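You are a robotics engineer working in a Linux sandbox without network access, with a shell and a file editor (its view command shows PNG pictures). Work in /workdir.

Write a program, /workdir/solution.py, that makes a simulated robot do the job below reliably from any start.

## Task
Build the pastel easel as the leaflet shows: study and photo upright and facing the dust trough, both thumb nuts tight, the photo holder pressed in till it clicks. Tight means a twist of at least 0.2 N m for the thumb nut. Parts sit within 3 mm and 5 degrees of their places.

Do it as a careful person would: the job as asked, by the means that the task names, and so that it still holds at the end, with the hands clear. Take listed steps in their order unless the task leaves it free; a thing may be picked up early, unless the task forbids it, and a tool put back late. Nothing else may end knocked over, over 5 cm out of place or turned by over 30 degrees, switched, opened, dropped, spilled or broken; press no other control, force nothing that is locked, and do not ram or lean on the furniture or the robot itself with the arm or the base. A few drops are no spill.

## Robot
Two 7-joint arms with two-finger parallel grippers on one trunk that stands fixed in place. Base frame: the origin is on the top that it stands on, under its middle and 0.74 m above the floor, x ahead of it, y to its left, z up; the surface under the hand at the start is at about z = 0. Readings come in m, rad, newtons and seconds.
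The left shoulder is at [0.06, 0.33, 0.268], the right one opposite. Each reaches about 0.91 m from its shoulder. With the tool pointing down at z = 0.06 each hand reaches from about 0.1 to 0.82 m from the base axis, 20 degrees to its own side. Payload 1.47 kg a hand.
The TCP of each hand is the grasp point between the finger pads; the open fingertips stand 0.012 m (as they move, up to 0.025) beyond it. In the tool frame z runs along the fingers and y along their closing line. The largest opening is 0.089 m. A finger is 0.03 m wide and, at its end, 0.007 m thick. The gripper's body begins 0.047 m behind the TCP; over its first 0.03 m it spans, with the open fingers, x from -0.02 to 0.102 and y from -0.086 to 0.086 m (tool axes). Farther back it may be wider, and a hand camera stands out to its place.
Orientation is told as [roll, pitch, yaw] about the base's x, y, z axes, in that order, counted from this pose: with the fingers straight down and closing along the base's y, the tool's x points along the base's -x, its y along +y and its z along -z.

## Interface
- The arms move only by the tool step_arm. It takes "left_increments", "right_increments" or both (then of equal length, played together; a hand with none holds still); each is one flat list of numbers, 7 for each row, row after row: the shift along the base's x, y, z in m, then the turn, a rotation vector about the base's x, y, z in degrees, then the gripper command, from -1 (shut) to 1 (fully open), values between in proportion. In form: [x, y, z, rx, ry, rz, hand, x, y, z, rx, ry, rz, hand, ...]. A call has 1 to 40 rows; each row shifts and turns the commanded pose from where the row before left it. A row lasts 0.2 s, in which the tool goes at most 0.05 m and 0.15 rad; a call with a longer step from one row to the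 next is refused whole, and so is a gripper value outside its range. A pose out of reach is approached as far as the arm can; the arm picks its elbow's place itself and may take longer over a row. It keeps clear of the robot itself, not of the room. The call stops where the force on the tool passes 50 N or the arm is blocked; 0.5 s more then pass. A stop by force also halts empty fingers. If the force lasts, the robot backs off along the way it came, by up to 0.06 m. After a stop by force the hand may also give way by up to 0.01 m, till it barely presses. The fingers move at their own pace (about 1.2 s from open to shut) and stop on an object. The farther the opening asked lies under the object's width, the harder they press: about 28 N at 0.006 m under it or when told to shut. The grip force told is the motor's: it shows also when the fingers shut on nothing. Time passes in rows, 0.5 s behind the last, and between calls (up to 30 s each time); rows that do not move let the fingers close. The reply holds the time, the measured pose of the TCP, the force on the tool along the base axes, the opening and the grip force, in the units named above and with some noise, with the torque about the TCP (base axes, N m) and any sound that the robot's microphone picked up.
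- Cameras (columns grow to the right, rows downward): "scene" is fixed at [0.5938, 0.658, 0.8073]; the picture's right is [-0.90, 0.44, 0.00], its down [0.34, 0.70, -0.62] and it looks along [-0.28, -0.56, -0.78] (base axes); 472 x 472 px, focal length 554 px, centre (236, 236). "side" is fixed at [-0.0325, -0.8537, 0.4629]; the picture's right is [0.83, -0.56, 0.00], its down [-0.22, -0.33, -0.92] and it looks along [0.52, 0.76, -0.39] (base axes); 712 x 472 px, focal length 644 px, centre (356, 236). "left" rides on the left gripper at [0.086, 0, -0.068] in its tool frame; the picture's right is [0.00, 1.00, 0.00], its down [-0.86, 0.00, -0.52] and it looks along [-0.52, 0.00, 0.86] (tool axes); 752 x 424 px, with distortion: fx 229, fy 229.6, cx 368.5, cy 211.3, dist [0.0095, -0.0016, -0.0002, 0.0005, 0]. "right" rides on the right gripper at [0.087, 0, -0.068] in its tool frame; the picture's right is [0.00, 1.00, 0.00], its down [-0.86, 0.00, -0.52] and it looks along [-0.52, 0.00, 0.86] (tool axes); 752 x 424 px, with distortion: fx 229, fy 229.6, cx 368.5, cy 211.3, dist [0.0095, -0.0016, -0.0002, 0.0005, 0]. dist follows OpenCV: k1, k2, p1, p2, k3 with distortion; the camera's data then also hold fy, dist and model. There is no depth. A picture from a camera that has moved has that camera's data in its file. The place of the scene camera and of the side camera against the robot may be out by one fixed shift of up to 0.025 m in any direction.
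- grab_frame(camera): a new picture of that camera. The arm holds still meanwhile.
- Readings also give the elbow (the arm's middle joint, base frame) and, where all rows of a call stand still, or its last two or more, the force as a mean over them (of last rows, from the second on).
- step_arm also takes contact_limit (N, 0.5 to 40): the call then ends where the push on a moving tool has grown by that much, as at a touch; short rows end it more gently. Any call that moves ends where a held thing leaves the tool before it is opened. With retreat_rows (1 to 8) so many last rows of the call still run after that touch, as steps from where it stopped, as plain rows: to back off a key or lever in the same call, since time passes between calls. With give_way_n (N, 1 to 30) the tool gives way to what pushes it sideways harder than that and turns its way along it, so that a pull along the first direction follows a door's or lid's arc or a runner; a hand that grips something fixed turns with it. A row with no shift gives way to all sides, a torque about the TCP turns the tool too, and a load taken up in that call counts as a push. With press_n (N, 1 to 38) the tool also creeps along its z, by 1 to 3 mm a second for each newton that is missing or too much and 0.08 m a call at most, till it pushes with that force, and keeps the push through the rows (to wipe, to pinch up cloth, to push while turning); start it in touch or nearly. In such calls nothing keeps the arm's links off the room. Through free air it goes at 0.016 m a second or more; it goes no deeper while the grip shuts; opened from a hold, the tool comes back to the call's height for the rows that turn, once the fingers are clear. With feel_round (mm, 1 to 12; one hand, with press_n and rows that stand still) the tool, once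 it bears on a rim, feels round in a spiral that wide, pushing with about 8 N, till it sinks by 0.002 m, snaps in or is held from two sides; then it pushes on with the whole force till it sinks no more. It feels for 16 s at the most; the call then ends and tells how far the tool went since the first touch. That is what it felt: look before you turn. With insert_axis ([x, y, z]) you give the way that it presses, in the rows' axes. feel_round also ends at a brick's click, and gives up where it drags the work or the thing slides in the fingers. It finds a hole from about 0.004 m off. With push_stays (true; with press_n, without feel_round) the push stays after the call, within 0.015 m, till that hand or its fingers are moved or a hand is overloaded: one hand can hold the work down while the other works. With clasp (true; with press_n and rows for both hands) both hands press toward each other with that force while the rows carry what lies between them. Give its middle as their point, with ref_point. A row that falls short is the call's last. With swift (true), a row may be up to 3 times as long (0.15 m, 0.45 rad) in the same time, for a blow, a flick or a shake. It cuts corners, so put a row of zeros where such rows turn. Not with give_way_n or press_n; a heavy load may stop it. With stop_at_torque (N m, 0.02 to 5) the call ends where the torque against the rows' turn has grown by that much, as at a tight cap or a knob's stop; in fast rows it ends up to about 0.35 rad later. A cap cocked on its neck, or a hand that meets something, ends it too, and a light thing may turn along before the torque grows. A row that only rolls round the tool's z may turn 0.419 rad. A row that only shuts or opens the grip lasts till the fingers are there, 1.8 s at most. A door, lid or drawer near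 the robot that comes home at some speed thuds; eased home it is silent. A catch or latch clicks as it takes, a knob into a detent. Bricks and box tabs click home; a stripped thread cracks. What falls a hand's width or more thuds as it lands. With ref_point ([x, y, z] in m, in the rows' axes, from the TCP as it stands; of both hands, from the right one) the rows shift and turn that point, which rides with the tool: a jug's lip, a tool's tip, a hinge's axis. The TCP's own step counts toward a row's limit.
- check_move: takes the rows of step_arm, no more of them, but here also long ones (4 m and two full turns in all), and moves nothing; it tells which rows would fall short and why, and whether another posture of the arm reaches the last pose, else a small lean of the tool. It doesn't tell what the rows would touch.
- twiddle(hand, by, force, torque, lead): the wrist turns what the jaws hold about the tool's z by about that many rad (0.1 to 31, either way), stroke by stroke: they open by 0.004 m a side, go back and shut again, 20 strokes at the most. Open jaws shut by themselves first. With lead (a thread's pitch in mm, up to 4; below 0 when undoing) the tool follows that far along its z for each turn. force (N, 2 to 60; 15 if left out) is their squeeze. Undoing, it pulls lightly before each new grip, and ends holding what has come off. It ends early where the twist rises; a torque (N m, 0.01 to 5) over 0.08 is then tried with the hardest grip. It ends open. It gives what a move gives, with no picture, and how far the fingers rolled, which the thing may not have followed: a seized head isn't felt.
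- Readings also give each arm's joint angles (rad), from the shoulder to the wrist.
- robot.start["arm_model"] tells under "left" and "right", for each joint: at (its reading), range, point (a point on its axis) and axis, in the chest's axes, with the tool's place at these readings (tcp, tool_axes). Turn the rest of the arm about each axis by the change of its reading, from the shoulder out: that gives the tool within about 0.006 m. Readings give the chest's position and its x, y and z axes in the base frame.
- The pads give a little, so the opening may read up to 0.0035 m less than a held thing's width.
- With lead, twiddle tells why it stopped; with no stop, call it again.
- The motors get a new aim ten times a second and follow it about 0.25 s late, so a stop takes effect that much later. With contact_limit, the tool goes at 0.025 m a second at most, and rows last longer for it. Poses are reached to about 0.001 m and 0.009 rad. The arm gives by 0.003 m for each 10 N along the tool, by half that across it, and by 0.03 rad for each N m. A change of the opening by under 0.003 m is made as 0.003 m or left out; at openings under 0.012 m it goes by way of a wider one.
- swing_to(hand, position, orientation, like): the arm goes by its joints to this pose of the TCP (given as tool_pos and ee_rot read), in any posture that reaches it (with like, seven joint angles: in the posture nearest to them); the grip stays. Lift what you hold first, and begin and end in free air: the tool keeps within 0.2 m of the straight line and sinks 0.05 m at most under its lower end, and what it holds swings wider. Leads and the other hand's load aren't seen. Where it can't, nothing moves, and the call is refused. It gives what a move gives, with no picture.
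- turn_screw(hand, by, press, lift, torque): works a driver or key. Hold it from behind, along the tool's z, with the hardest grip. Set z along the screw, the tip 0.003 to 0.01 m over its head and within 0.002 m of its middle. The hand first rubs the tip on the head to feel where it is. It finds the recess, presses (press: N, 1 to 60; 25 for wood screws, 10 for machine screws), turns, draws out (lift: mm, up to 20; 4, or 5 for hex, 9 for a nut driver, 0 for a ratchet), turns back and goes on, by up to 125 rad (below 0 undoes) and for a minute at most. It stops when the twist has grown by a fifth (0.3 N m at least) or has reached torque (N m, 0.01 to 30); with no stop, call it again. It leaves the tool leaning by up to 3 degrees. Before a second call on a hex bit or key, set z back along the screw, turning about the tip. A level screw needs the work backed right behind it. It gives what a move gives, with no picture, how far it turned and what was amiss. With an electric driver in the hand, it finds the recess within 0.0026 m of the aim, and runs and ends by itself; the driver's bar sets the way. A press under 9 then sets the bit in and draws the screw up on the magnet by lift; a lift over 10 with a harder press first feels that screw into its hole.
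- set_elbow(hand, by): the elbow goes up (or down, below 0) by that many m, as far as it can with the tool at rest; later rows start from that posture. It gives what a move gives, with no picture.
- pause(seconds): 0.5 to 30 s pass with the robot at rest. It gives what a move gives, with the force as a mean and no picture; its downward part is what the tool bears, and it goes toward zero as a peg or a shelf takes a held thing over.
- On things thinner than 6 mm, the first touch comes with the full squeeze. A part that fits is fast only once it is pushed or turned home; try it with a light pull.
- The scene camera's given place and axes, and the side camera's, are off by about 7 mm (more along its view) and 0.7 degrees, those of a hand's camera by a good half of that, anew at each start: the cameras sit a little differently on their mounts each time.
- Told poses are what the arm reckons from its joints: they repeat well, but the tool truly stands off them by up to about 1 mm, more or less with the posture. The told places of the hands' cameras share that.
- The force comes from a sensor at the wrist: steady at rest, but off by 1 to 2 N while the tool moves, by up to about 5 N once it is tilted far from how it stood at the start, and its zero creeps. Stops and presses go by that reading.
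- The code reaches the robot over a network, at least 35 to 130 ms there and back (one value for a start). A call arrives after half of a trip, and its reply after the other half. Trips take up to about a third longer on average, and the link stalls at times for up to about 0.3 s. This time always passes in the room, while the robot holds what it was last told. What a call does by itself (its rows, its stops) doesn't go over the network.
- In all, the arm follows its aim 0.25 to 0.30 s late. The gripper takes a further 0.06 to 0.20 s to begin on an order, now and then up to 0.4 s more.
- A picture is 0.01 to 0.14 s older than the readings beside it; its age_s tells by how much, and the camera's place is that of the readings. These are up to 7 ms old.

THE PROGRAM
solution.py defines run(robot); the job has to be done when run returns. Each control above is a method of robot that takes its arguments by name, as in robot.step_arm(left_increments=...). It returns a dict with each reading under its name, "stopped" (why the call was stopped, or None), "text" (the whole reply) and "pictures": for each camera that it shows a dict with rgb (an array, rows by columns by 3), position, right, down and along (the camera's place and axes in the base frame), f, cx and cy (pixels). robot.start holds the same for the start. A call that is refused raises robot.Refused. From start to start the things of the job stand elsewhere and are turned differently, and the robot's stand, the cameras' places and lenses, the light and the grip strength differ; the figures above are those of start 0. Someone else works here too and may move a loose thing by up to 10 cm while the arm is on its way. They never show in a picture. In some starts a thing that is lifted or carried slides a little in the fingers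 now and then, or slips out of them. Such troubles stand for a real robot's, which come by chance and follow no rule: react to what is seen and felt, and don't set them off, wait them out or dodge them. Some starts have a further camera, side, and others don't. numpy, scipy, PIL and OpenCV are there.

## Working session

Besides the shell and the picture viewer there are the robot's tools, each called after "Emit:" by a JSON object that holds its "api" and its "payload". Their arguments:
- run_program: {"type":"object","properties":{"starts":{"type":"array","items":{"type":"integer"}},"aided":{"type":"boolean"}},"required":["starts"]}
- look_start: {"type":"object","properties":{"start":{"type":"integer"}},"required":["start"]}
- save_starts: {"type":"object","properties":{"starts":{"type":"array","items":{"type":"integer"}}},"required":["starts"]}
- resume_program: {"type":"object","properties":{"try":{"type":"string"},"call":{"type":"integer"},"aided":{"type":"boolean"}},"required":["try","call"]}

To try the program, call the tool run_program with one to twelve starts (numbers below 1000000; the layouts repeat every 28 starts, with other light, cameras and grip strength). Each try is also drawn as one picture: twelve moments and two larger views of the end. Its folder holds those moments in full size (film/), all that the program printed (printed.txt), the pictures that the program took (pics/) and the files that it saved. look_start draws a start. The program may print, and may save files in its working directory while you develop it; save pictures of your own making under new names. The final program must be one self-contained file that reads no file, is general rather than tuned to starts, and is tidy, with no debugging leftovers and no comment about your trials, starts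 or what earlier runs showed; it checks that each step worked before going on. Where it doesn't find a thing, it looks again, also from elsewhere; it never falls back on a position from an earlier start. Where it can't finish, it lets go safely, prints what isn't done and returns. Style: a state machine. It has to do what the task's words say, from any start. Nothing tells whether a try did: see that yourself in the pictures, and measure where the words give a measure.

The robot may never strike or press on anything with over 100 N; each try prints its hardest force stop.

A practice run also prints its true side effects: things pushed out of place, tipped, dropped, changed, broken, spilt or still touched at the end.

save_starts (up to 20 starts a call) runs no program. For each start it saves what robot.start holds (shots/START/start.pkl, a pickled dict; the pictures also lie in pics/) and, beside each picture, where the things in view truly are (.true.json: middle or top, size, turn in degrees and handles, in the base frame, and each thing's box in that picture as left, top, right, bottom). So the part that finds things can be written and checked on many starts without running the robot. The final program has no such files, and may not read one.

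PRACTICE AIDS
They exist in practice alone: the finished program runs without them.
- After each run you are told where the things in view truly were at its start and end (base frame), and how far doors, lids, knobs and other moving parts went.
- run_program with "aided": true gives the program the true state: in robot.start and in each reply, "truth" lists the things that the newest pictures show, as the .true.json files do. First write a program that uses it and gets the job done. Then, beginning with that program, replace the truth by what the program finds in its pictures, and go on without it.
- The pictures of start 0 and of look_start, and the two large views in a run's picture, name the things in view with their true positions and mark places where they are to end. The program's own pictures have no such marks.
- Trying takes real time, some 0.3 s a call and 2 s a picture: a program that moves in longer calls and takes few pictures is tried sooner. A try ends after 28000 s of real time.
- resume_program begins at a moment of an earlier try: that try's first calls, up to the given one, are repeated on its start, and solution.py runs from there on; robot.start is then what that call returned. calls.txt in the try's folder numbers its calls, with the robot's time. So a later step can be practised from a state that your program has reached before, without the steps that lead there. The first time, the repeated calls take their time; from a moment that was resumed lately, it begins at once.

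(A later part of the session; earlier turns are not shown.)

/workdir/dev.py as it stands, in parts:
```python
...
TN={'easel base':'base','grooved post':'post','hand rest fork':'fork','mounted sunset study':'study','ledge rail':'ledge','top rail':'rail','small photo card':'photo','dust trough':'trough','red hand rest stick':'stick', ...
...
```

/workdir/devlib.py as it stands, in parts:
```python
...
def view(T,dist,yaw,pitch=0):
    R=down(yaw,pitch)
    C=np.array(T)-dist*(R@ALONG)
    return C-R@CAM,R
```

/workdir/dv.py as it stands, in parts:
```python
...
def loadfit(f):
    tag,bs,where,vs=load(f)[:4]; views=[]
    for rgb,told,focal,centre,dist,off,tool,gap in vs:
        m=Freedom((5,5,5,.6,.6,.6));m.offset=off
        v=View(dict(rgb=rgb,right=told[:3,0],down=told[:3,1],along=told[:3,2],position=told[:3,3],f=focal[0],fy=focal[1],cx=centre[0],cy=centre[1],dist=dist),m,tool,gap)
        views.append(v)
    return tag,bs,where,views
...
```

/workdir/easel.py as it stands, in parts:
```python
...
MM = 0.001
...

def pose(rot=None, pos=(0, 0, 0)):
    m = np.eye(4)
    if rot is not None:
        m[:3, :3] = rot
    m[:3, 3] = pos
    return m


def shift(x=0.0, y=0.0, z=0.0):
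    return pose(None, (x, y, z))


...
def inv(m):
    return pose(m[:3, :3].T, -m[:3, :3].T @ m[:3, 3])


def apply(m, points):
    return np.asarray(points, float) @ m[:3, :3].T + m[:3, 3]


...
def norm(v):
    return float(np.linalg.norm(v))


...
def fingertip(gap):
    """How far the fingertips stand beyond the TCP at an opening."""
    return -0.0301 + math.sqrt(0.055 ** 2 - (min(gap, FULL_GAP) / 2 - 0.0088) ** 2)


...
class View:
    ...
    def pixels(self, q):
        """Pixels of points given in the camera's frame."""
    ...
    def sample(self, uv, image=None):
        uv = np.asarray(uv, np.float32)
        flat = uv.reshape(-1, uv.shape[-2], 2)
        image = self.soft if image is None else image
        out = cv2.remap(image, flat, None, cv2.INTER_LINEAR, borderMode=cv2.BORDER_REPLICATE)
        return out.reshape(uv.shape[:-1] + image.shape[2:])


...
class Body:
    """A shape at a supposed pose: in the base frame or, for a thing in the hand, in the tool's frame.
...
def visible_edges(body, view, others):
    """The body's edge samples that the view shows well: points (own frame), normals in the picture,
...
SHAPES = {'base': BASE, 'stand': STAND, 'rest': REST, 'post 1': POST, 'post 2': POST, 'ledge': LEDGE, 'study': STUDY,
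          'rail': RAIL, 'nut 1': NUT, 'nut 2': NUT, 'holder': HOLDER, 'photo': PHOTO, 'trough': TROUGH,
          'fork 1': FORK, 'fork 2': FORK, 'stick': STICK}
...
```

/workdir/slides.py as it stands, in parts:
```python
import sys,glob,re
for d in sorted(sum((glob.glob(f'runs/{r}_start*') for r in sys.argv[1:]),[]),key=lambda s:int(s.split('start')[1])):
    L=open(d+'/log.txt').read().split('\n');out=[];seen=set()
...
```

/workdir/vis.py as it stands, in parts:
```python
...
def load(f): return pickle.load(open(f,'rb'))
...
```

Emit:
{"api": "run_program", "payload": {"starts": [5], "aided": true}}

```text
start 5: the program ran to its end; ended at 14 s after 56 calls; force stops 0; side effects: none; picture: runs/017_start5/film.png
truly, at the start (base frame, m): easel base middle [0.225, -0.102, 0.015], turned 68.0 degrees; grooved post middle [0.377, 0.31, 0.104], turned -100.0 degrees; hand rest fork middle [0.313, 0.321, 0.046], turned -100.0 degrees; grooved post middle [0.367, 0.251, 0.104], turned 80.0 degrees; hand rest fork middle [0.305, 0.272, 0.046], turned -100.0 degrees; mounted sunset study middle [0.434, 0.225, 0.066], turned -100.0 degrees; ledge rail middle [0.431, -0.356, 0.026], turned -26.0 degrees; top rail middle [0.405, -0.407, 0.019], turned -26.0 degrees; small photo card middle [0.376, 0.176, 0.044], turned -100.0 degrees; dust trough middle [0.379, -0.461, 0.023], turned -26.0 degrees; red hand rest stick middle [0.354, -0.512, 0.018], turned -26.0 degrees; thumb nut middle [0.291, 0.219, 0.033], turned -100.0 degrees; thumb nut middle [0.282, 0.169, 0.033], turned -100.0 degrees; photo holder middle [0.516, 0.106, 0.008], turned -121.0 degrees; grey batten rest middle [0.393, -0.432, 0.009], turned -116.0 degrees; grey parts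 stand middle [0.36, 0.237, 0.017], turned -100.0 degrees
truly, at the end (base frame, m): easel base middle [0.225, -0.102, 0.015], turned 68.0 degrees; grooved post middle [0.377, 0.31, 0.104], turned -100.0 degrees; hand rest fork middle [0.313, 0.321, 0.046], turned -100.0 degrees; grooved post middle [0.367, 0.251, 0.104], turned 80.0 degrees; hand rest fork middle [0.305, 0.272, 0.046], turned -100.0 degrees; mounted sunset study middle [0.434, 0.225, 0.066], turned -100.0 degrees; ledge rail middle [0.431, -0.356, 0.026], turned -26.0 degrees; top rail middle [0.405, -0.407, 0.019], turned -26.0 degrees; small photo card middle [0.376, 0.176, 0.044], turned -100.0 degrees; dust trough middle [0.379, -0.461, 0.023], turned -26.0 degrees; red hand rest stick middle [0.354, -0.512, 0.018], turned -26.0 degrees; thumb nut middle [0.291, 0.219, 0.033], turned -100.0 degrees; thumb nut middle [0.282, 0.169, 0.033], turned -100.0 degrees; photo holder middle [0.516, 0.106, 0.008], turned -121.0 degrees; small yellow bottle middle [0.299, -0.62, 0.056], turned -75.0 degrees; grey parts stand middle [0.36, 0.237, 0.017], turned -100.0 degrees
```

```bash
cd /workdir && head -3 runs/017_start5/log.txt | cut -c1-600; sed 's/\[[-0-9. ]*\] \([a-zA-Z]\)/\1/' runs/017_start5/log.txt | sed 's/(0, 0, 0)//; s/array//' | cut -c1-260
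```

```text
[9] ((0.154, -0.183, 0.06), -22, (0, 0, 0)) 21 [ 0.87  0.47  0.55  2.02 -0.35  0.75 -1.89] every row is in reach
[9] ((0.154, -0.183, 0.06), 68, (0, 0, 0)) 21 [ 0.82  0.48  0.6   2.02 -0.39  0.76 -0.29] every row is in reach
[9] ((0.154, -0.183, 0.06), 158, (0, 0, 0)) 21 [ 0.78  0.5   0.65  2.01 -0.43  0.77  1.3 ] every row is in reach
[9] ((0.154, -0.183, 0.06), -22, ) 21 every row is in reach
[9] ((0.154, -0.183, 0.06), 68, ) 21 every row is in reach
[9] ((0.154, -0.183, 0.06), 158, ) 21 every row is in reach
[9] ((0.154, -0.183, 0.06), 248, ) 21 every row is in reach
[9] ((0.154, -0.183, 0.165), -22, ) 21 left hand would fall short: row 19, 20 (row 19: the arm would meet the other arm; short by 0.021 m and 0.087 rad; no clear posture reaches the last pose from here; it does with the tool turned by [-0.244, 0.105, 0.0] rad 
[9] ((0.154, -0.183, 0.165), 68, ) 21 left hand would fall short: row 19, 20 (row 19: the arm would meet the other arm; short by 0.021 m and 0.035 rad; no clear posture reaches the last pose from here; it does with the tool turned by [-0.244, -0.105, 0.0] rad 
[9] ((0.154, -0.183, 0.165), 158, ) 21 left hand would fall short: row 19, 20 (row 19: the arm would meet the other arm; short by 0.021 m and 0.017 rad; no clear posture reaches the last pose from here; it does with the tool turned by [-0.244, -0.105, 0.0] rad
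[9] ((0.154, -0.183, 0.165), 248, ) 21 left hand would fall short: row 19, 20 (row 19: the arm would meet the other arm; short by 0.021 m and 0.087 rad; no clear posture reaches the last pose from here; it does with the tool turned by [-0.244, -0.105, 0.0] rad
[9] ((0.19, -0.2, 0.06), -22, ) 21 every row is in reach
[9] ((0.19, -0.2, 0.06), 68, ) 21 every row is in reach
[9] ((0.19, -0.2, 0.06), 158, ) 21 every row is in reach
[9] ((0.19, -0.2, 0.06), 248, ) 21 every row is in reach
[9] ((0.19, -0.2, 0.165), -22, ) 21 left hand would fall short: row 20 (row 20: the arm would meet the other arm; short by 0.013 m and 0.052 rad; no clear posture reaches the last pose from here; it does with the tool turned by [-0.244, 0.105, 0.0] rad about t
[9] ((0.19, -0.2, 0.165), 68, ) 21 left hand would fall short: row 20 (row 20: the arm would meet the other arm; short by 0.013 m and 0.017 rad; no clear posture reaches the last pose from here; it does with the tool turned by [-0.244, -0.105, 0.0] rad about t
[9] ((0.19, -0.2, 0.165), 158, ) 21 left hand would fall short: row 20 (row 20: the arm would meet the other arm; short by 0.021 m and 0.017 rad; no clear posture reaches the last pose from here; it does with the tool turned by [-0.244, -0.105, 0.0] rad about 
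[9] ((0.19, -0.2, 0.165), 248, ) 21 left hand would fall short: row 20 (row 20: the arm would meet the other arm; short by 0.01 m and 0.035 rad; no clear posture reaches the last pose from here; it does with the tool turned by [0.105, 0.244, 0.0] rad about the
[9] ((0.13, -0.1, 0.06), -22, ) 20 every row is in reach
[9] ((0.13, -0.1, 0.06), 68, ) 17 every row is in reach
[9] ((0.13, -0.1, 0.06), 158, ) 17 every row is in reach
[9] ((0.13, -0.1, 0.06), 248, ) 18 every row is in reach
[9] ((0.13, -0.1, 0.165), -22, ) 20 every row is in reach
[9] ((0.13, -0.1, 0.165), 68, ) 17 every row is in reach
[9] ((0.13, -0.1, 0.165), 158, ) 17 every row is in reach
[9] ((0.13, -0.1, 0.165), 248, ) 18 every row is in reach
[9] ((0.13, 0.0, 0.06), -22, ) 20 every row is in reach
[9] ((0.13, 0.0, 0.06), 68, ) 13 every row is in reach
[9] ((0.13, 0.0, 0.06), 158, ) 13 every row is in reach
[9] ((0.13, 0.0, 0.06), 248, ) 18 every row is in reach
[9] ((0.13, 0.0, 0.165), -22, ) 20 every row is in reach
[9] ((0.13, 0.0, 0.165), 68, ) 13 every row is in reach
[9] ((0.13, 0.0, 0.165), 158, ) 13 every row is in reach
[9] ((0.13, 0.0, 0.165), 248, ) 18 every row is in reach
[9] ((0.12, 0.1, 0.06), -22, ) 20 every row is in reach
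[9] ((0.12, 0.1, 0.06), 68, ) 13 every row is in reach
[9] ((0.12, 0.1, 0.06), 158, ) 13 every row is in reach
[9] ((0.12, 0.1, 0.06), 248, ) 18 every row is in reach
[9] ((0.12, 0.1, 0.165), -22, ) 20 every row is in reach
[9] ((0.12, 0.1, 0.165), 68, ) 13 every row is in reach
[9] ((0.12, 0.1, 0.165), 158, ) 13 every row is in reach
[9] ((0.12, 0.1, 0.165), 248, ) 18 every row is in reach
[9] ((0.187, 0.456, 0.03), 6, ([-0.,  0.,  0.])) 34 left hand would fall short: row 33, 34 (row 33: the arm would meet the robot's body; short by 0.008 m and 0.0 rad; another posture of the arm reaches the last pose)
[9] ((0.187, 0.456, 0.03), 6, ([ 0.036, -0.347, -0.   ])) no route
[9] ((0.187, 0.456, 0.03), 6, ([-0.036,  0.347,  0.   ])) 37 every row is in reach
[9] ((0.187, 0.456, 0.03), 6, ([ 0.073, -0.694, -0.   ])) no route
[9] ((0.187, 0.456, 0.03), 6, ([-0.073,  0.694,  0.   ])) 39 every row is in reach
[9] ((0.187, 0.456, 0.03), 186, ([ 0., -0.,  0.])) 17 every row is in reach
[9] ((0.187, 0.456, 0.03), 186, ([-0.036,  0.347, -0.   ])) 17 every row is in reach
[9] ((0.187, 0.456, 0.03), 186, ([ 0.036, -0.347,  0.   ])) no route
[9] ((0.187, 0.456, 0.03), 186, ([-0.073,  0.694, -0.   ])) 17 every row is in reach
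[9] ((0.187, 0.456, 0.03), 186, ([ 0.073, -0.694,  0.   ])) no route
[9] ((0.187, 0.456, 0.03), 96, ([-0., -0.,  0.])) 17 every row is in reach
[9] ((0.187, 0.456, 0.03), 96, ([ 0.347,  0.036, -0.   ])) no route
[9] ((0.187, 0.456, 0.03), 96, ([-0.347, -0.036,  0.   ])) 17 every row is in reach
[9] ((0.187, 0.456, 0.03), 96, ([ 0.694,  0.073, -0.   ])) no route
[9] ((0.187, 0.456, 0.03), 96, ([-0.694, -0.073,  0.   ])) 17 every row is in reach
[9] ((0.187, 0.456, 0.03), 276, ([0., 0., 0.])) 23 every row is in reach
[9] ((0.187, 0.456, 0.03), 276, ([-0.347, -0.036, -0.   ])) 25 every row is in reach
[9] ((0.187, 0.456, 0.03), 276, ([0.347, 0.036, 0.   ])) no route
[9] ((0.187, 0.456, 0.03), 276, ([-0.694, -0.073, -0.   ])) 28 every row is in reach
[9] ((0.187, 0.456, 0.03), 276, ([0.694, 0.073, 0.   ])) no route
```

```bash
cd /workdir
cat > heldset.py <<'EOF'
import glob,pickle,re
from dev import *
from dv import loadfit,load
def cases(runs=('015','016')):
    for r in runs:
        for d in sorted(glob.glob(f'runs/{r}_start*')):
            for f in sorted(glob.glob(d+'/fits/*.pkl')):
                D=load(f)
                if len(D[1])==2 and D[1][0][2]:
                    n,b,w,vs=loadfit(f)
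                    yield f[5:].replace('/fits/',':')[:-4],n[0],b,vs[0],D[4]
def truth_in_tool(name,prior,view,truth):
    c=[t for t in truth if TN.get(t['name'])==name.split()[0]]
    m=apply(view.tool@prior,SHAPES[name].middle)
    t=min(c,key=lambda t:norm(m-t['centre']))
    return apply(inv(view.tool),np.array(t['centre'])),t['tilt']
EOF
cat > t_held.py <<'EOF'
from heldset import *
def grain(view,blur=1.0):
    rgb=view.soft;light=rgb.mean(-1,keepdims=True)
    ch=np.concatenate([light,rgb-light],-1)
    gx=cv2.Sobel(ch,cv2.CV_32F,1,0)/8/(light+15);gy=cv2.Sobel(ch,cv2.CV_32F,0,1)/8/(light+15)
    xx,xy,yy=(gx*gx).sum(-1),(gx*gy).sum(-1),(gy*gy).sum(-1)
    f=np.stack([xx-yy,2*xy],-1)/(xx+yy+0.025**2)[...,None]
    return cv2.GaussianBlur(f,(0,0),blur)
def scan(body,view,moves):
    p,n,dark=visible_edges(body,view,[])
    cross=np.abs(n[:,1])>0.7
    w=np.where(cross,0.5/max(cross.sum(),4),0.5/max((~cross).sum(),4))
    T=inv(view.camera)@view.tool@moves@body.pose
    q=np.einsum('hij,nj->hni',T[:,:3,:3],p)+T[:,None,:3,3]
    uv=view.pixels(q)
    g=view.sample(uv,grain(view))
    n2=np.stack([n[:,0]**2-n[:,1]**2,2*n[:,0]*n[:,1]],-1)
    return (g*n2).sum(-1)@w,cross.sum(),len(p)
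DX,DZ,TH=np.arange(-3,3.1,1),np.arange(-2,40,.8),np.arange(-24,24.1,.8)
G=np.array(list(itertools.product(DX,DZ,TH)))
def moves(width):
    c=shift(z=fingertip(width)/2)
    M=np.tile(np.eye(4),(len(G),1,1));M[:,:3,:3]=Rotation.from_euler('y',G[:,2:],degrees=True).as_matrix();M[:,0,3]=G[:,0]*MM;M[:,2,3]=G[:,1]*MM
    return c@M@inv(c)
if __name__=='__main__':
    rows=[]
    for tag,name,b,v,truth in cases():
        prior,firm=b[0][0],b[0][1]
        body=Body(SHAPES[name],firm,held=True);t0=time.time()
        M=moves(v.gap);s,nc,n=scan(body,v,M)
        near=(np.abs(G[:,0])<=1)&(np.abs(G[:,1])<=1.3)&(np.abs(G[:,2])<=.9)
        k=(s-0.004*G[:,0]**2).argmax()
        tt,tilt=truth_in_tool(name,firm,v,truth)
        e0=(apply(firm,body.shape.middle)-tt)/MM;e1=(apply(M[k]@firm,body.shape.middle)-tt)/MM
        rows.append((name.split()[0],f'{tag:18s} {name:7s} n{n:3d}/{nc:2d} firm {s[near].max():.2f} best {s[k]:.2f} at {G[k].round(1)} e0 {e0[[0,2]].round(1)} e1 {e1[[0,2]].round(1)} tilt {tilt}',s[k]-s[near].max(),np.abs(e0).max()))
    for kind in dict.fromkeys(r[0] for r in rows):
        R=[r for r in rows if r[0]==kind]
        print(kind,len(R),'gain pct',np.percentile([r[2] for r in R],[50,75,90]).round(2))
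        for r in R:
            if r[2]>0.06 or r[3]>2.8: print('  ',r[1])
EOF
time python t_held.py
```

```text
post 62 gain pct [0.   0.   0.02]
ledge 30 gain pct [0.   0.   0.04]
   016_start20:019    ledge   n 47/ 8 firm 0.47 best 0.59 at [  0.    0.4 -15.2] e0 [-1.  -2.6] e1 [-3.4  4.1] tilt 3
   016_start20:021    ledge   n 47/ 8 firm 0.55 best 0.62 at [ 0.  -1.2 -7.2] e0 [-1.7 -3.2] e1 [-2.7 -1.4] tilt 0
study 28 gain pct [0.04 0.2  0.31]
   016_start1:022     study   n 57/ 4 firm 0.37 best 0.74 at [-1.   2.   3.2] e0 [-2.  -4.6] e1 [-0.5 -1.1] tilt 4
   016_start1:024     study   n 56/ 4 firm 0.46 best 0.70 at [-1.  -2.   2.4] e0 [-0.9 -4.3] e1 [-0.  -5.2] tilt 4
   016_start19:022    study   n 58/ 4 firm 0.51 best 0.73 at [-2.  -0.4  0.8] e0 [ 2.5 -0.6] e1 [ 1.1 -0.6] tilt 1
   016_start19:024    study   n 59/ 4 firm 0.66 best 0.74 at [0.  1.2 3.2] e0 [ 1.8 -0.8] e1 [4.4 2. ] tilt 2
   016_start20:025    study   n 56/ 4 firm 0.34 best 0.64 at [-1.  22.8  2.4] e0 [ -0.1 -16.5] e1 [0.8 7.4] tilt 0
   016_start20:027    study   n 56/ 4 firm 0.36 best 0.60 at [-1.  10.8 -2.4] e0 [  0.8 -16.9] e1 [-2.  -7.3] tilt 0
   016_start6:022     study   n 58/ 4 firm 0.11 best 0.76 at [-3.   9.2 16. ] e0 [-11.2 -13.3] e1 [-0.9  1.9] tilt 15
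   016_start6:024     study   n 59/ 4 firm 0.09 best 0.75 at [-3.  10.  21.6] e0 [-15.5 -14.1] e1 [-0.2  3. ] tilt 21
   016_start9:022     study   n 66/ 4 firm 0.66 best 0.73 at [ 1.  -2.  -1.6] e0 [ 1.3 -0. ] e1 [ 1.1 -2.8] tilt 1
   016_start9:024     study   n 59/ 4 firm 0.53 best 0.72 at [-2.   6.  -2.4] e0 [0.5 0.2] e1 [-3.3  4.9] tilt 1
rail 20 gain pct [0. 0. 0.]
nut 16 gain pct [0.02 0.02 0.03]
holder 18 gain pct [0.   0.02 0.05]
   016_start19:038    holder  n 56/46 firm 0.08 best 0.18 at [-1.  -2.  13.6] e0 [1.1 2.2] e1 [ 4.3 -2.2] tilt 0
   016_start7:038     holder  n 50/45 firm 0.49 best 0.50 at [  2.    0.4 -11.2] e0 [-5.2  4.2] e1 [-7.1  1.7] tilt 2
   016_start8:038     holder  n 51/45 firm 0.50 best 0.64 at [ -3.   -2.  -23.2] e0 [-5.   5.1] e1 [-15.9  -3.4] tilt 3
trough 8 gain pct [0.04 0.08 0.11]
   016_start5:014     trough  n 65/26 firm 0.57 best 0.69 at [ 0.  26.  -2.4] e0 [-0.5  1.3] e1 [-1.  27.3] tilt 11
   016_start5:016     trough  n 84/26 firm 0.69 best 0.77 at [ 0.  23.6 -2.4] e0 [0.2 0.6] e1 [-0.3 24.2] tilt 11
   016_start8:041     trough  n 45/ 9 firm 0.79 best 0.90 at [ 1.   2.  -5.6] e0 [ 0.6 -3.3] e1 [ 0.5 -1.4] tilt 11
fork 11 gain pct [0.02 0.02 0.11]
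   016_start19:049    fork 1  n 57/40 firm 0.33 best 0.56 at [-2.   5.2  0.8] e0 [-0.5 -3.7] e1 [-2.3  1.5] tilt 0
   016_start19:051    fork 1  n 57/40 firm 0.49 best 0.60 at [-2.   4.4  0.8] e0 [ 1.1 -4. ] e1 [-0.6  0.4] tilt 8
stick 4 gain pct [0. 0. 0.]
photo 2 gain pct [0.   0.01 0.01]
real	1m38.338s
user	1m33.819s
sys	0m8.211s
```

```bash
cd /workdir && wc -l src/*.py dev.py dv.py vis.py && cat src/a_geom.py src/b_parts.py
```

```text
  219 src/a_geom.py
   67 src/b_parts.py
  192 src/c_fit.py
  204 src/e_arm.py
  116 src/f_scene.py
  144 src/g_steps.py
  418 src/h_job.py
  124 dev.py
   65 dv.py
   25 vis.py
 1574 total
import dataclasses
import enum
import functools
import itertools
import math

import cv2
import numpy as np
from scipy.ndimage import distance_transform_edt, maximum_filter
from scipy.spatial.transform import Rotation

MM = 0.001
DEG = math.pi / 180
X, Y, Z = np.eye(3)


# ---------------------------------------------------------------- poses (4 x 4 matrices)

def pose(rot=None, pos=(0, 0, 0)):
    m = np.eye(4)
    if rot is not None:
        m[:3, :3] = rot
    m[:3, 3] = pos
    return m


def shift(x=0.0, y=0.0, z=0.0):
    return pose(None, (x, y, z))


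def turn(axis, angle):
    return pose(cv2.Rodrigues(np.asarray(axis, float) * angle)[0])


def at(x, y, z, yaw=0):
    """An upright pose from mm and degrees."""
    return shift(x * MM, y * MM, z * MM) @ turn(Z, yaw * DEG)


def twist(d):
    """The pose made of the shift d[:3] and the rotation vector d[3:]."""
    return pose(cv2.Rodrigues(np.asarray(d[3:], float))[0], d[:3])


def inv(m):
    return pose(m[:3, :3].T, -m[:3, :3].T @ m[:3, 3])


def apply(m, points):
    return np.asarray(points, float) @ m[:3, :3].T + m[:3, 3]


def rotvec(rot):
    return Rotation.from_matrix(rot[:3, :3]).as_rotvec()


def norm(v):
    return float(np.linalg.norm(v))


def unit(v):
    return v / np.maximum(np.linalg.norm(v, axis=-1, keepdims=True), 1e-12)


def wrap(angle):
    return (angle + math.pi) % (2 * math.pi) - math.pi


def heading(m):
    """The direction of a pose's x axis on the table."""
    return math.atan2(m[1, 0], m[0, 0])


def level(m):
    """The pose set upright at the same place and heading."""
    return shift(*m[:3, 3]) @ turn(Z, heading(m))


def apart(a, b):
    """Distance and angle between two poses."""
    return norm(a[:3, 3] - b[:3, 3]), norm(rotvec(a[:3, :3] @ b[:3, :3].T))


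def between(a, b, t):
    """The pose at the fraction t of the straight way from a to b."""
    rot = turn(rotvec(b[:3, :3] @ a[:3, :3].T), t)[:3, :3] @ a[:3, :3]
    return pose(rot, a[:3, 3] + t * (b[:3, 3] - a[:3, 3]))


# ---------------------------------------------------------------- shapes

def block(x, y, z):
    """A box from three extents in mm; a single number is a width about zero."""
    return np.array([(-e / 2, e / 2) if np.isscalar(e) else e for e in (x, y, z)], float).T * MM


def inside(points, boxes):
    hit = np.zeros(points.shape[:-1], bool)
    for lo, hi in boxes:
        hit |= ((points > lo) & (points < hi)).all(-1)
    return hit


def wire(box, step):
    """Points along the twelve edges of a box."""
    lines = []
    for k in range(3):
        axes = [box[:, 0], box[:, 1], box[:, 2]]
        axes[k] = np.linspace(*box[:, k], 2 + int((box[1, k] - box[0, k]) / step))
        lines.append(np.stack(np.meshgrid(*axes), -1).reshape(-1, 3))
    return np.unique(np.concatenate(lines), axis=0)


def grid(box, step):
    """Points all through a box."""
    return np.stack(np.meshgrid(*(np.linspace(a, b, 2 + int((b - a) / step)) for a, b in box.T)), -1).reshape(-1, 3)


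class Shape:
    """A rigid thing made of blocks, less holes, plus rods (axis, from, to, radius in mm) on its own axes."""

    def __init__(self, blocks=(), holes=(), rods=(), seen=True):
        self.blocks, self.holes = list(blocks), list(holes)
        self.rods = [(axis, a * MM, b * MM, r * MM) for axis, a, b, r in rods]
        self.hull = list(self.blocks)
        for axis, a, b, r in self.rods:
            box = np.array([[-r] * 3, [r] * 3])
            box[:, axis] = a, b
            self.hull.append(box)
        self.lo = np.min([b[0] for b in self.hull], 0)
        self.hi = np.max([b[1] for b in self.hull], 0)
        self.middle = (self.lo + self.hi) / 2
        self.radius = norm(self.hi - self.middle)
        self.wire = np.concatenate([wire(box, 4 * MM) for box in self.hull])
        self.coarse = np.concatenate([wire(box, 20 * MM) for box in self.hull])
        self.bulk = np.concatenate([grid(box, 15 * MM) for box in self.hull])
        rows = []
        if seen:
            rows += [row for box in self.blocks for row in self._box_edges(box, False)]
            rows += [row for box in self.holes for row in self._box_edges(box, True)]
            rows += [row for rod in self.rods for row in self._rims(*rod)]
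        self.edges = np.array(rows).reshape(-1, 5, 3)

    def _box_edges(self, box, is_hole):
        """Samples of the box's edges that are ridges of the whole solid, each as: point, tangent,
        the ways across the two faces that meet there, and the way to the darker side (or zero)."""
        size = box[1] - box[0]
        for k, (i, j) in enumerate(((1, 2), (0, 2), (0, 1))):
            count = int(np.clip(size[k] / (2.0 * MM), 1, 6 + size[k] / (9 * MM)))
            ei, ej = np.eye(3)[i], np.eye(3)[j]
            for si, sj, t in itertools.product((0, 1), (0, 1), range(count)):
                p = np.empty(3)
                p[i], p[j] = box[si, i], box[sj, j]
                p[k] = box[0, k] + size[k] * (t + 0.9) / (count + 0.8)
                corners = np.array([a * ei + b * ej for a in (-1, 1) for b in (-1, 1)])
                probes = p + 0.05 * MM * corners
                solid = inside(probes, self.blocks) & ~inside(probes, self.holes)
                if solid.sum() == 1:
                    way = corners[solid][0]
                    dark = np.zeros(3)
                    if is_hole:
                        dark = (1 - 2 * si) * ei * (way[i] != 1 - 2 * si) + (1 - 2 * sj) * ej * (way[j] != 1 - 2 * sj)
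                    yield p, np.eye(3)[k], ei * way[i] * size[i], ej * way[j] * size[j], dark

    def _rims(self, axis, a, b, r):
        e, u, v = np.roll(np.eye(3), -axis, 0)
        count = int(np.clip(r / (0.35 * MM), 8, 32))
        for (end, other), angle in itertools.product(((a, b), (b, a)), np.arange(count) * 2 * math.pi / count):
            out = u * math.cos(angle) + v * math.sin(angle)
            p = e * end + out * r
            if not self.holds(p + 0.05 * MM * (out + e * np.sign(end - other))):
                yield p, np.cross(e, out), -2 * r * out, e * (other - end), np.zeros(3)

    def holds(self, p):
        in_rod = any(a < p[axis] < b and norm(np.delete(p, axis)) < r for axis, a, b, r in self.rods)
        return in_rod or bool(inside(p, self.blocks))

    def outline(self, eye):
        """The edge samples, and the sides of the rods as seen from eye (own frame)."""
        rows = [self.edges]
        for axis, a, b, r in self.rods:
            e = np.eye(3)[axis]
            toward = eye * (1 - e)
            c = min(r / max(norm(toward), 1e-6), 1.0)
            count = int(np.clip((b - a) / (2.0 * MM), 1, 6 + (b - a) / (9 * MM)))
            for side in (-1, 1):
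                out = unit(toward) * c + side * np.cross(e, unit(toward)) * math.sqrt(1 - c * c)
                row = np.zeros((count, 5, 3))
                row[:, 0] = out * r + e * (a + (b - a) * (np.arange(count)[:, None] + 0.9) / (count + 0.8))
                row[:, 1] = e
                rows.append(row)
        return np.concatenate(rows)

    def hides(self, points, eye, grow):
        """Which points (own frame) the shape, grown by so much, hides from eye."""
        ray = eye - points
        ray = np.where(np.abs(ray) < 1e-9, 1e-9, ray)
        hidden = np.zeros(len(points), bool)
        for lo, hi in self.blocks:
            t0, t1 = (lo - grow - points) / ray, (hi + grow - points) / ray
            near, far = np.minimum(t0, t1).max(1), np.maximum(t0, t1).min(1)
            hidden |= (far > np.maximum(near, 0)) & (near < 1)
        for axis, a, b, r in self.rods:
            p, d = np.delete(points, axis, 1), np.delete(ray, axis, 1)
            dd, pd = (d * d).sum(1), (p * d).sum(1)
            root = np.sqrt(np.maximum(pd * pd - dd * ((p * p).sum(1) - (r + grow) ** 2), 0))
            t0, t1 = (a - grow - points[:, axis]) / ray[:, axis], (b + grow - points[:, axis]) / ray[:, axis]
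            near = np.maximum((-pd - root) / dd, np.minimum(t0, t1))
            far = np.minimum((-pd + root) / dd, np.maximum(t0, t1))
            hidden |= (far > np.maximum(near, 0)) & (near < 1)
        return hidden

    def distance(self, points):
        """Distance of points (own frame) from the shape's hull; below zero inside."""
        best = np.full(len(points), np.inf)
        for lo, hi in self.hull:
            d = np.maximum(lo - points, points - hi)
            best = np.minimum(best, np.linalg.norm(np.maximum(d, 0), axis=1) + np.minimum(d.max(1), 0))
        return best


# ---------------------------------------------------------------- the kit (mm; z up from each thing's foot)

def span(middle, width):
    return middle - width / 2, middle + width / 2


BASE_TOP, REST_TOP, STAND_TOP = 30, 12, 26
POST_X, FRAME_Y, FORK_X, FORK_Y, TROUGH_Y = 102, 35, 125, -55, -8
POST_FOOT, POST_TOP, STUD_TOP, RAIL_TOP, NUT_TRAVEL = 10, 179, 206, 193, 7

BASE = Shape([block(300, 160, (0, BASE_TOP))],
             [block(span(s * POST_X, 17), span(FRAME_Y, 19), (6, BASE_TOP)) for s in (-1, 1)]
             + [block(span(s * FORK_X, 11), span(FORK_Y, 19), (6, BASE_TOP)) for s in (-1, 1)]
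             + [block(172, span(TROUGH_Y, 34), (25, BASE_TOP))])
POST = Shape([block(26, 28, (20, 169)), block(16, 18, (0, 20))], [block((6, 13), 6.2, (20, 169))], [(2, 169, 196, 2.9)])
LEDGE = Shape([block(177, 22, (0, 28)), block(190, 5, (0, 28))])
STUDY = Shape([block(190, 5, (0, 120))])
RAIL = Shape([block(244, 28, (0, 14))],
             [block(span(s * POST_X, 7.4), 7.4, (0, 14)) for s in (-1, 1)] + [block(10, 10, (0, 14))])
NUT = Shape(rods=[(2, 4.4, 14, 12.85), (2, 0, 4.4, 7)])
HOLDER = Shape([block(32, 16, (11, 33)), block(9, 9, (0, 11))], [block(32, 2.8, (18, 33))])
PHOTO = Shape([block(87, 2.2, (0, 60))])
TROUGH = Shape([block(170, 32, (0, 22))])
FORK = Shape([block(16, 26, (16, 72)), block(10, 18, (0, 16))], [block(16, 14, (61, 72))])
STICK = Shape(rods=[(0, -140, 140, 6)])
STAND = Shape([block(214, 180, (0, STAND_TOP))], [block(span(60, 11), span(-17.5, 11), (10, STAND_TOP))])
REST = Shape([block(210, span(s * 55, 18), (0, REST_TOP)) for s in (-1, 1)])

ARM_ERROR = 0.4 * MM
EDGE_ERROR = 0.8
DOWN = pose(np.diag([-1.0, 1.0, -1.0]))
FULL_GAP = 0.0888
FINGER_HALF = 15.5


def fingertip(gap):
    """How far the fingertips stand beyond the TCP at an opening."""
    return -0.0301 + math.sqrt(0.055 ** 2 - (min(gap, FULL_GAP) / 2 - 0.0088) ** 2)


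def both_sides(x, y, z):
    return [block(x, y, z), block(x, (-y[1], -y[0]), z)]


@functools.lru_cache(maxsize=None)
def finger_shape(gap_mm):
    """What the hand hides from its own camera (tool frame)."""
    g, tip = gap_mm / 2, fingertip(gap_mm * MM) / MM
    return Shape(both_sides(34, (g - 0.5, g + 10), (tip - 62, tip + 1.5))
                 + both_sides(30, (g + 2, g + 20), (tip - 62, tip - 22))
                 + both_sides(44, (g - 1, g + 44), (-100, tip - 48)) + [block(50, 120, (-100, -44))], seen=False)


@functools.lru_cache(maxsize=None)
def hand_shape(gap_mm):
    """The room that the hand takes (tool frame): fingers, knuckles, body, wrist, and what is mounted on it."""
    g, tip = gap_mm / 2, fingertip(gap_mm * MM) / MM
    knuckle_y, knuckle_z = np.interp(gap_mm, (0, 31, 89), (53, 67, 87)), np.interp(gap_mm, (0, 31, 89), (-38, -42, -66))
    return Shape(both_sides(31, (g, g + 7), (tip - 12, tip)) + both_sides(31, (g, g + 14), (tip - 30, tip - 12))
                 + both_sides(31, (g, g + 22), (-50, tip - 30))
                 + both_sides(18, (g, (g + 22 + knuckle_y) / 2), (-80, tip - 40))
                 + both_sides(18, (g, knuckle_y), (knuckle_z - 20, knuckle_z + 10))
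                 + [block((-24, 30), 106, (-85, -45)), block(72, 104, (-150, -85)), block(76, 110, (-182, -150)),
                    block(84, 84, (-290, -182)), block((-58, -30), 36, (-119, -80)),
                    block((72, 107), 30, (-96, -58)), block((35, 85), 12, (-126, -84))], seen=False)
```

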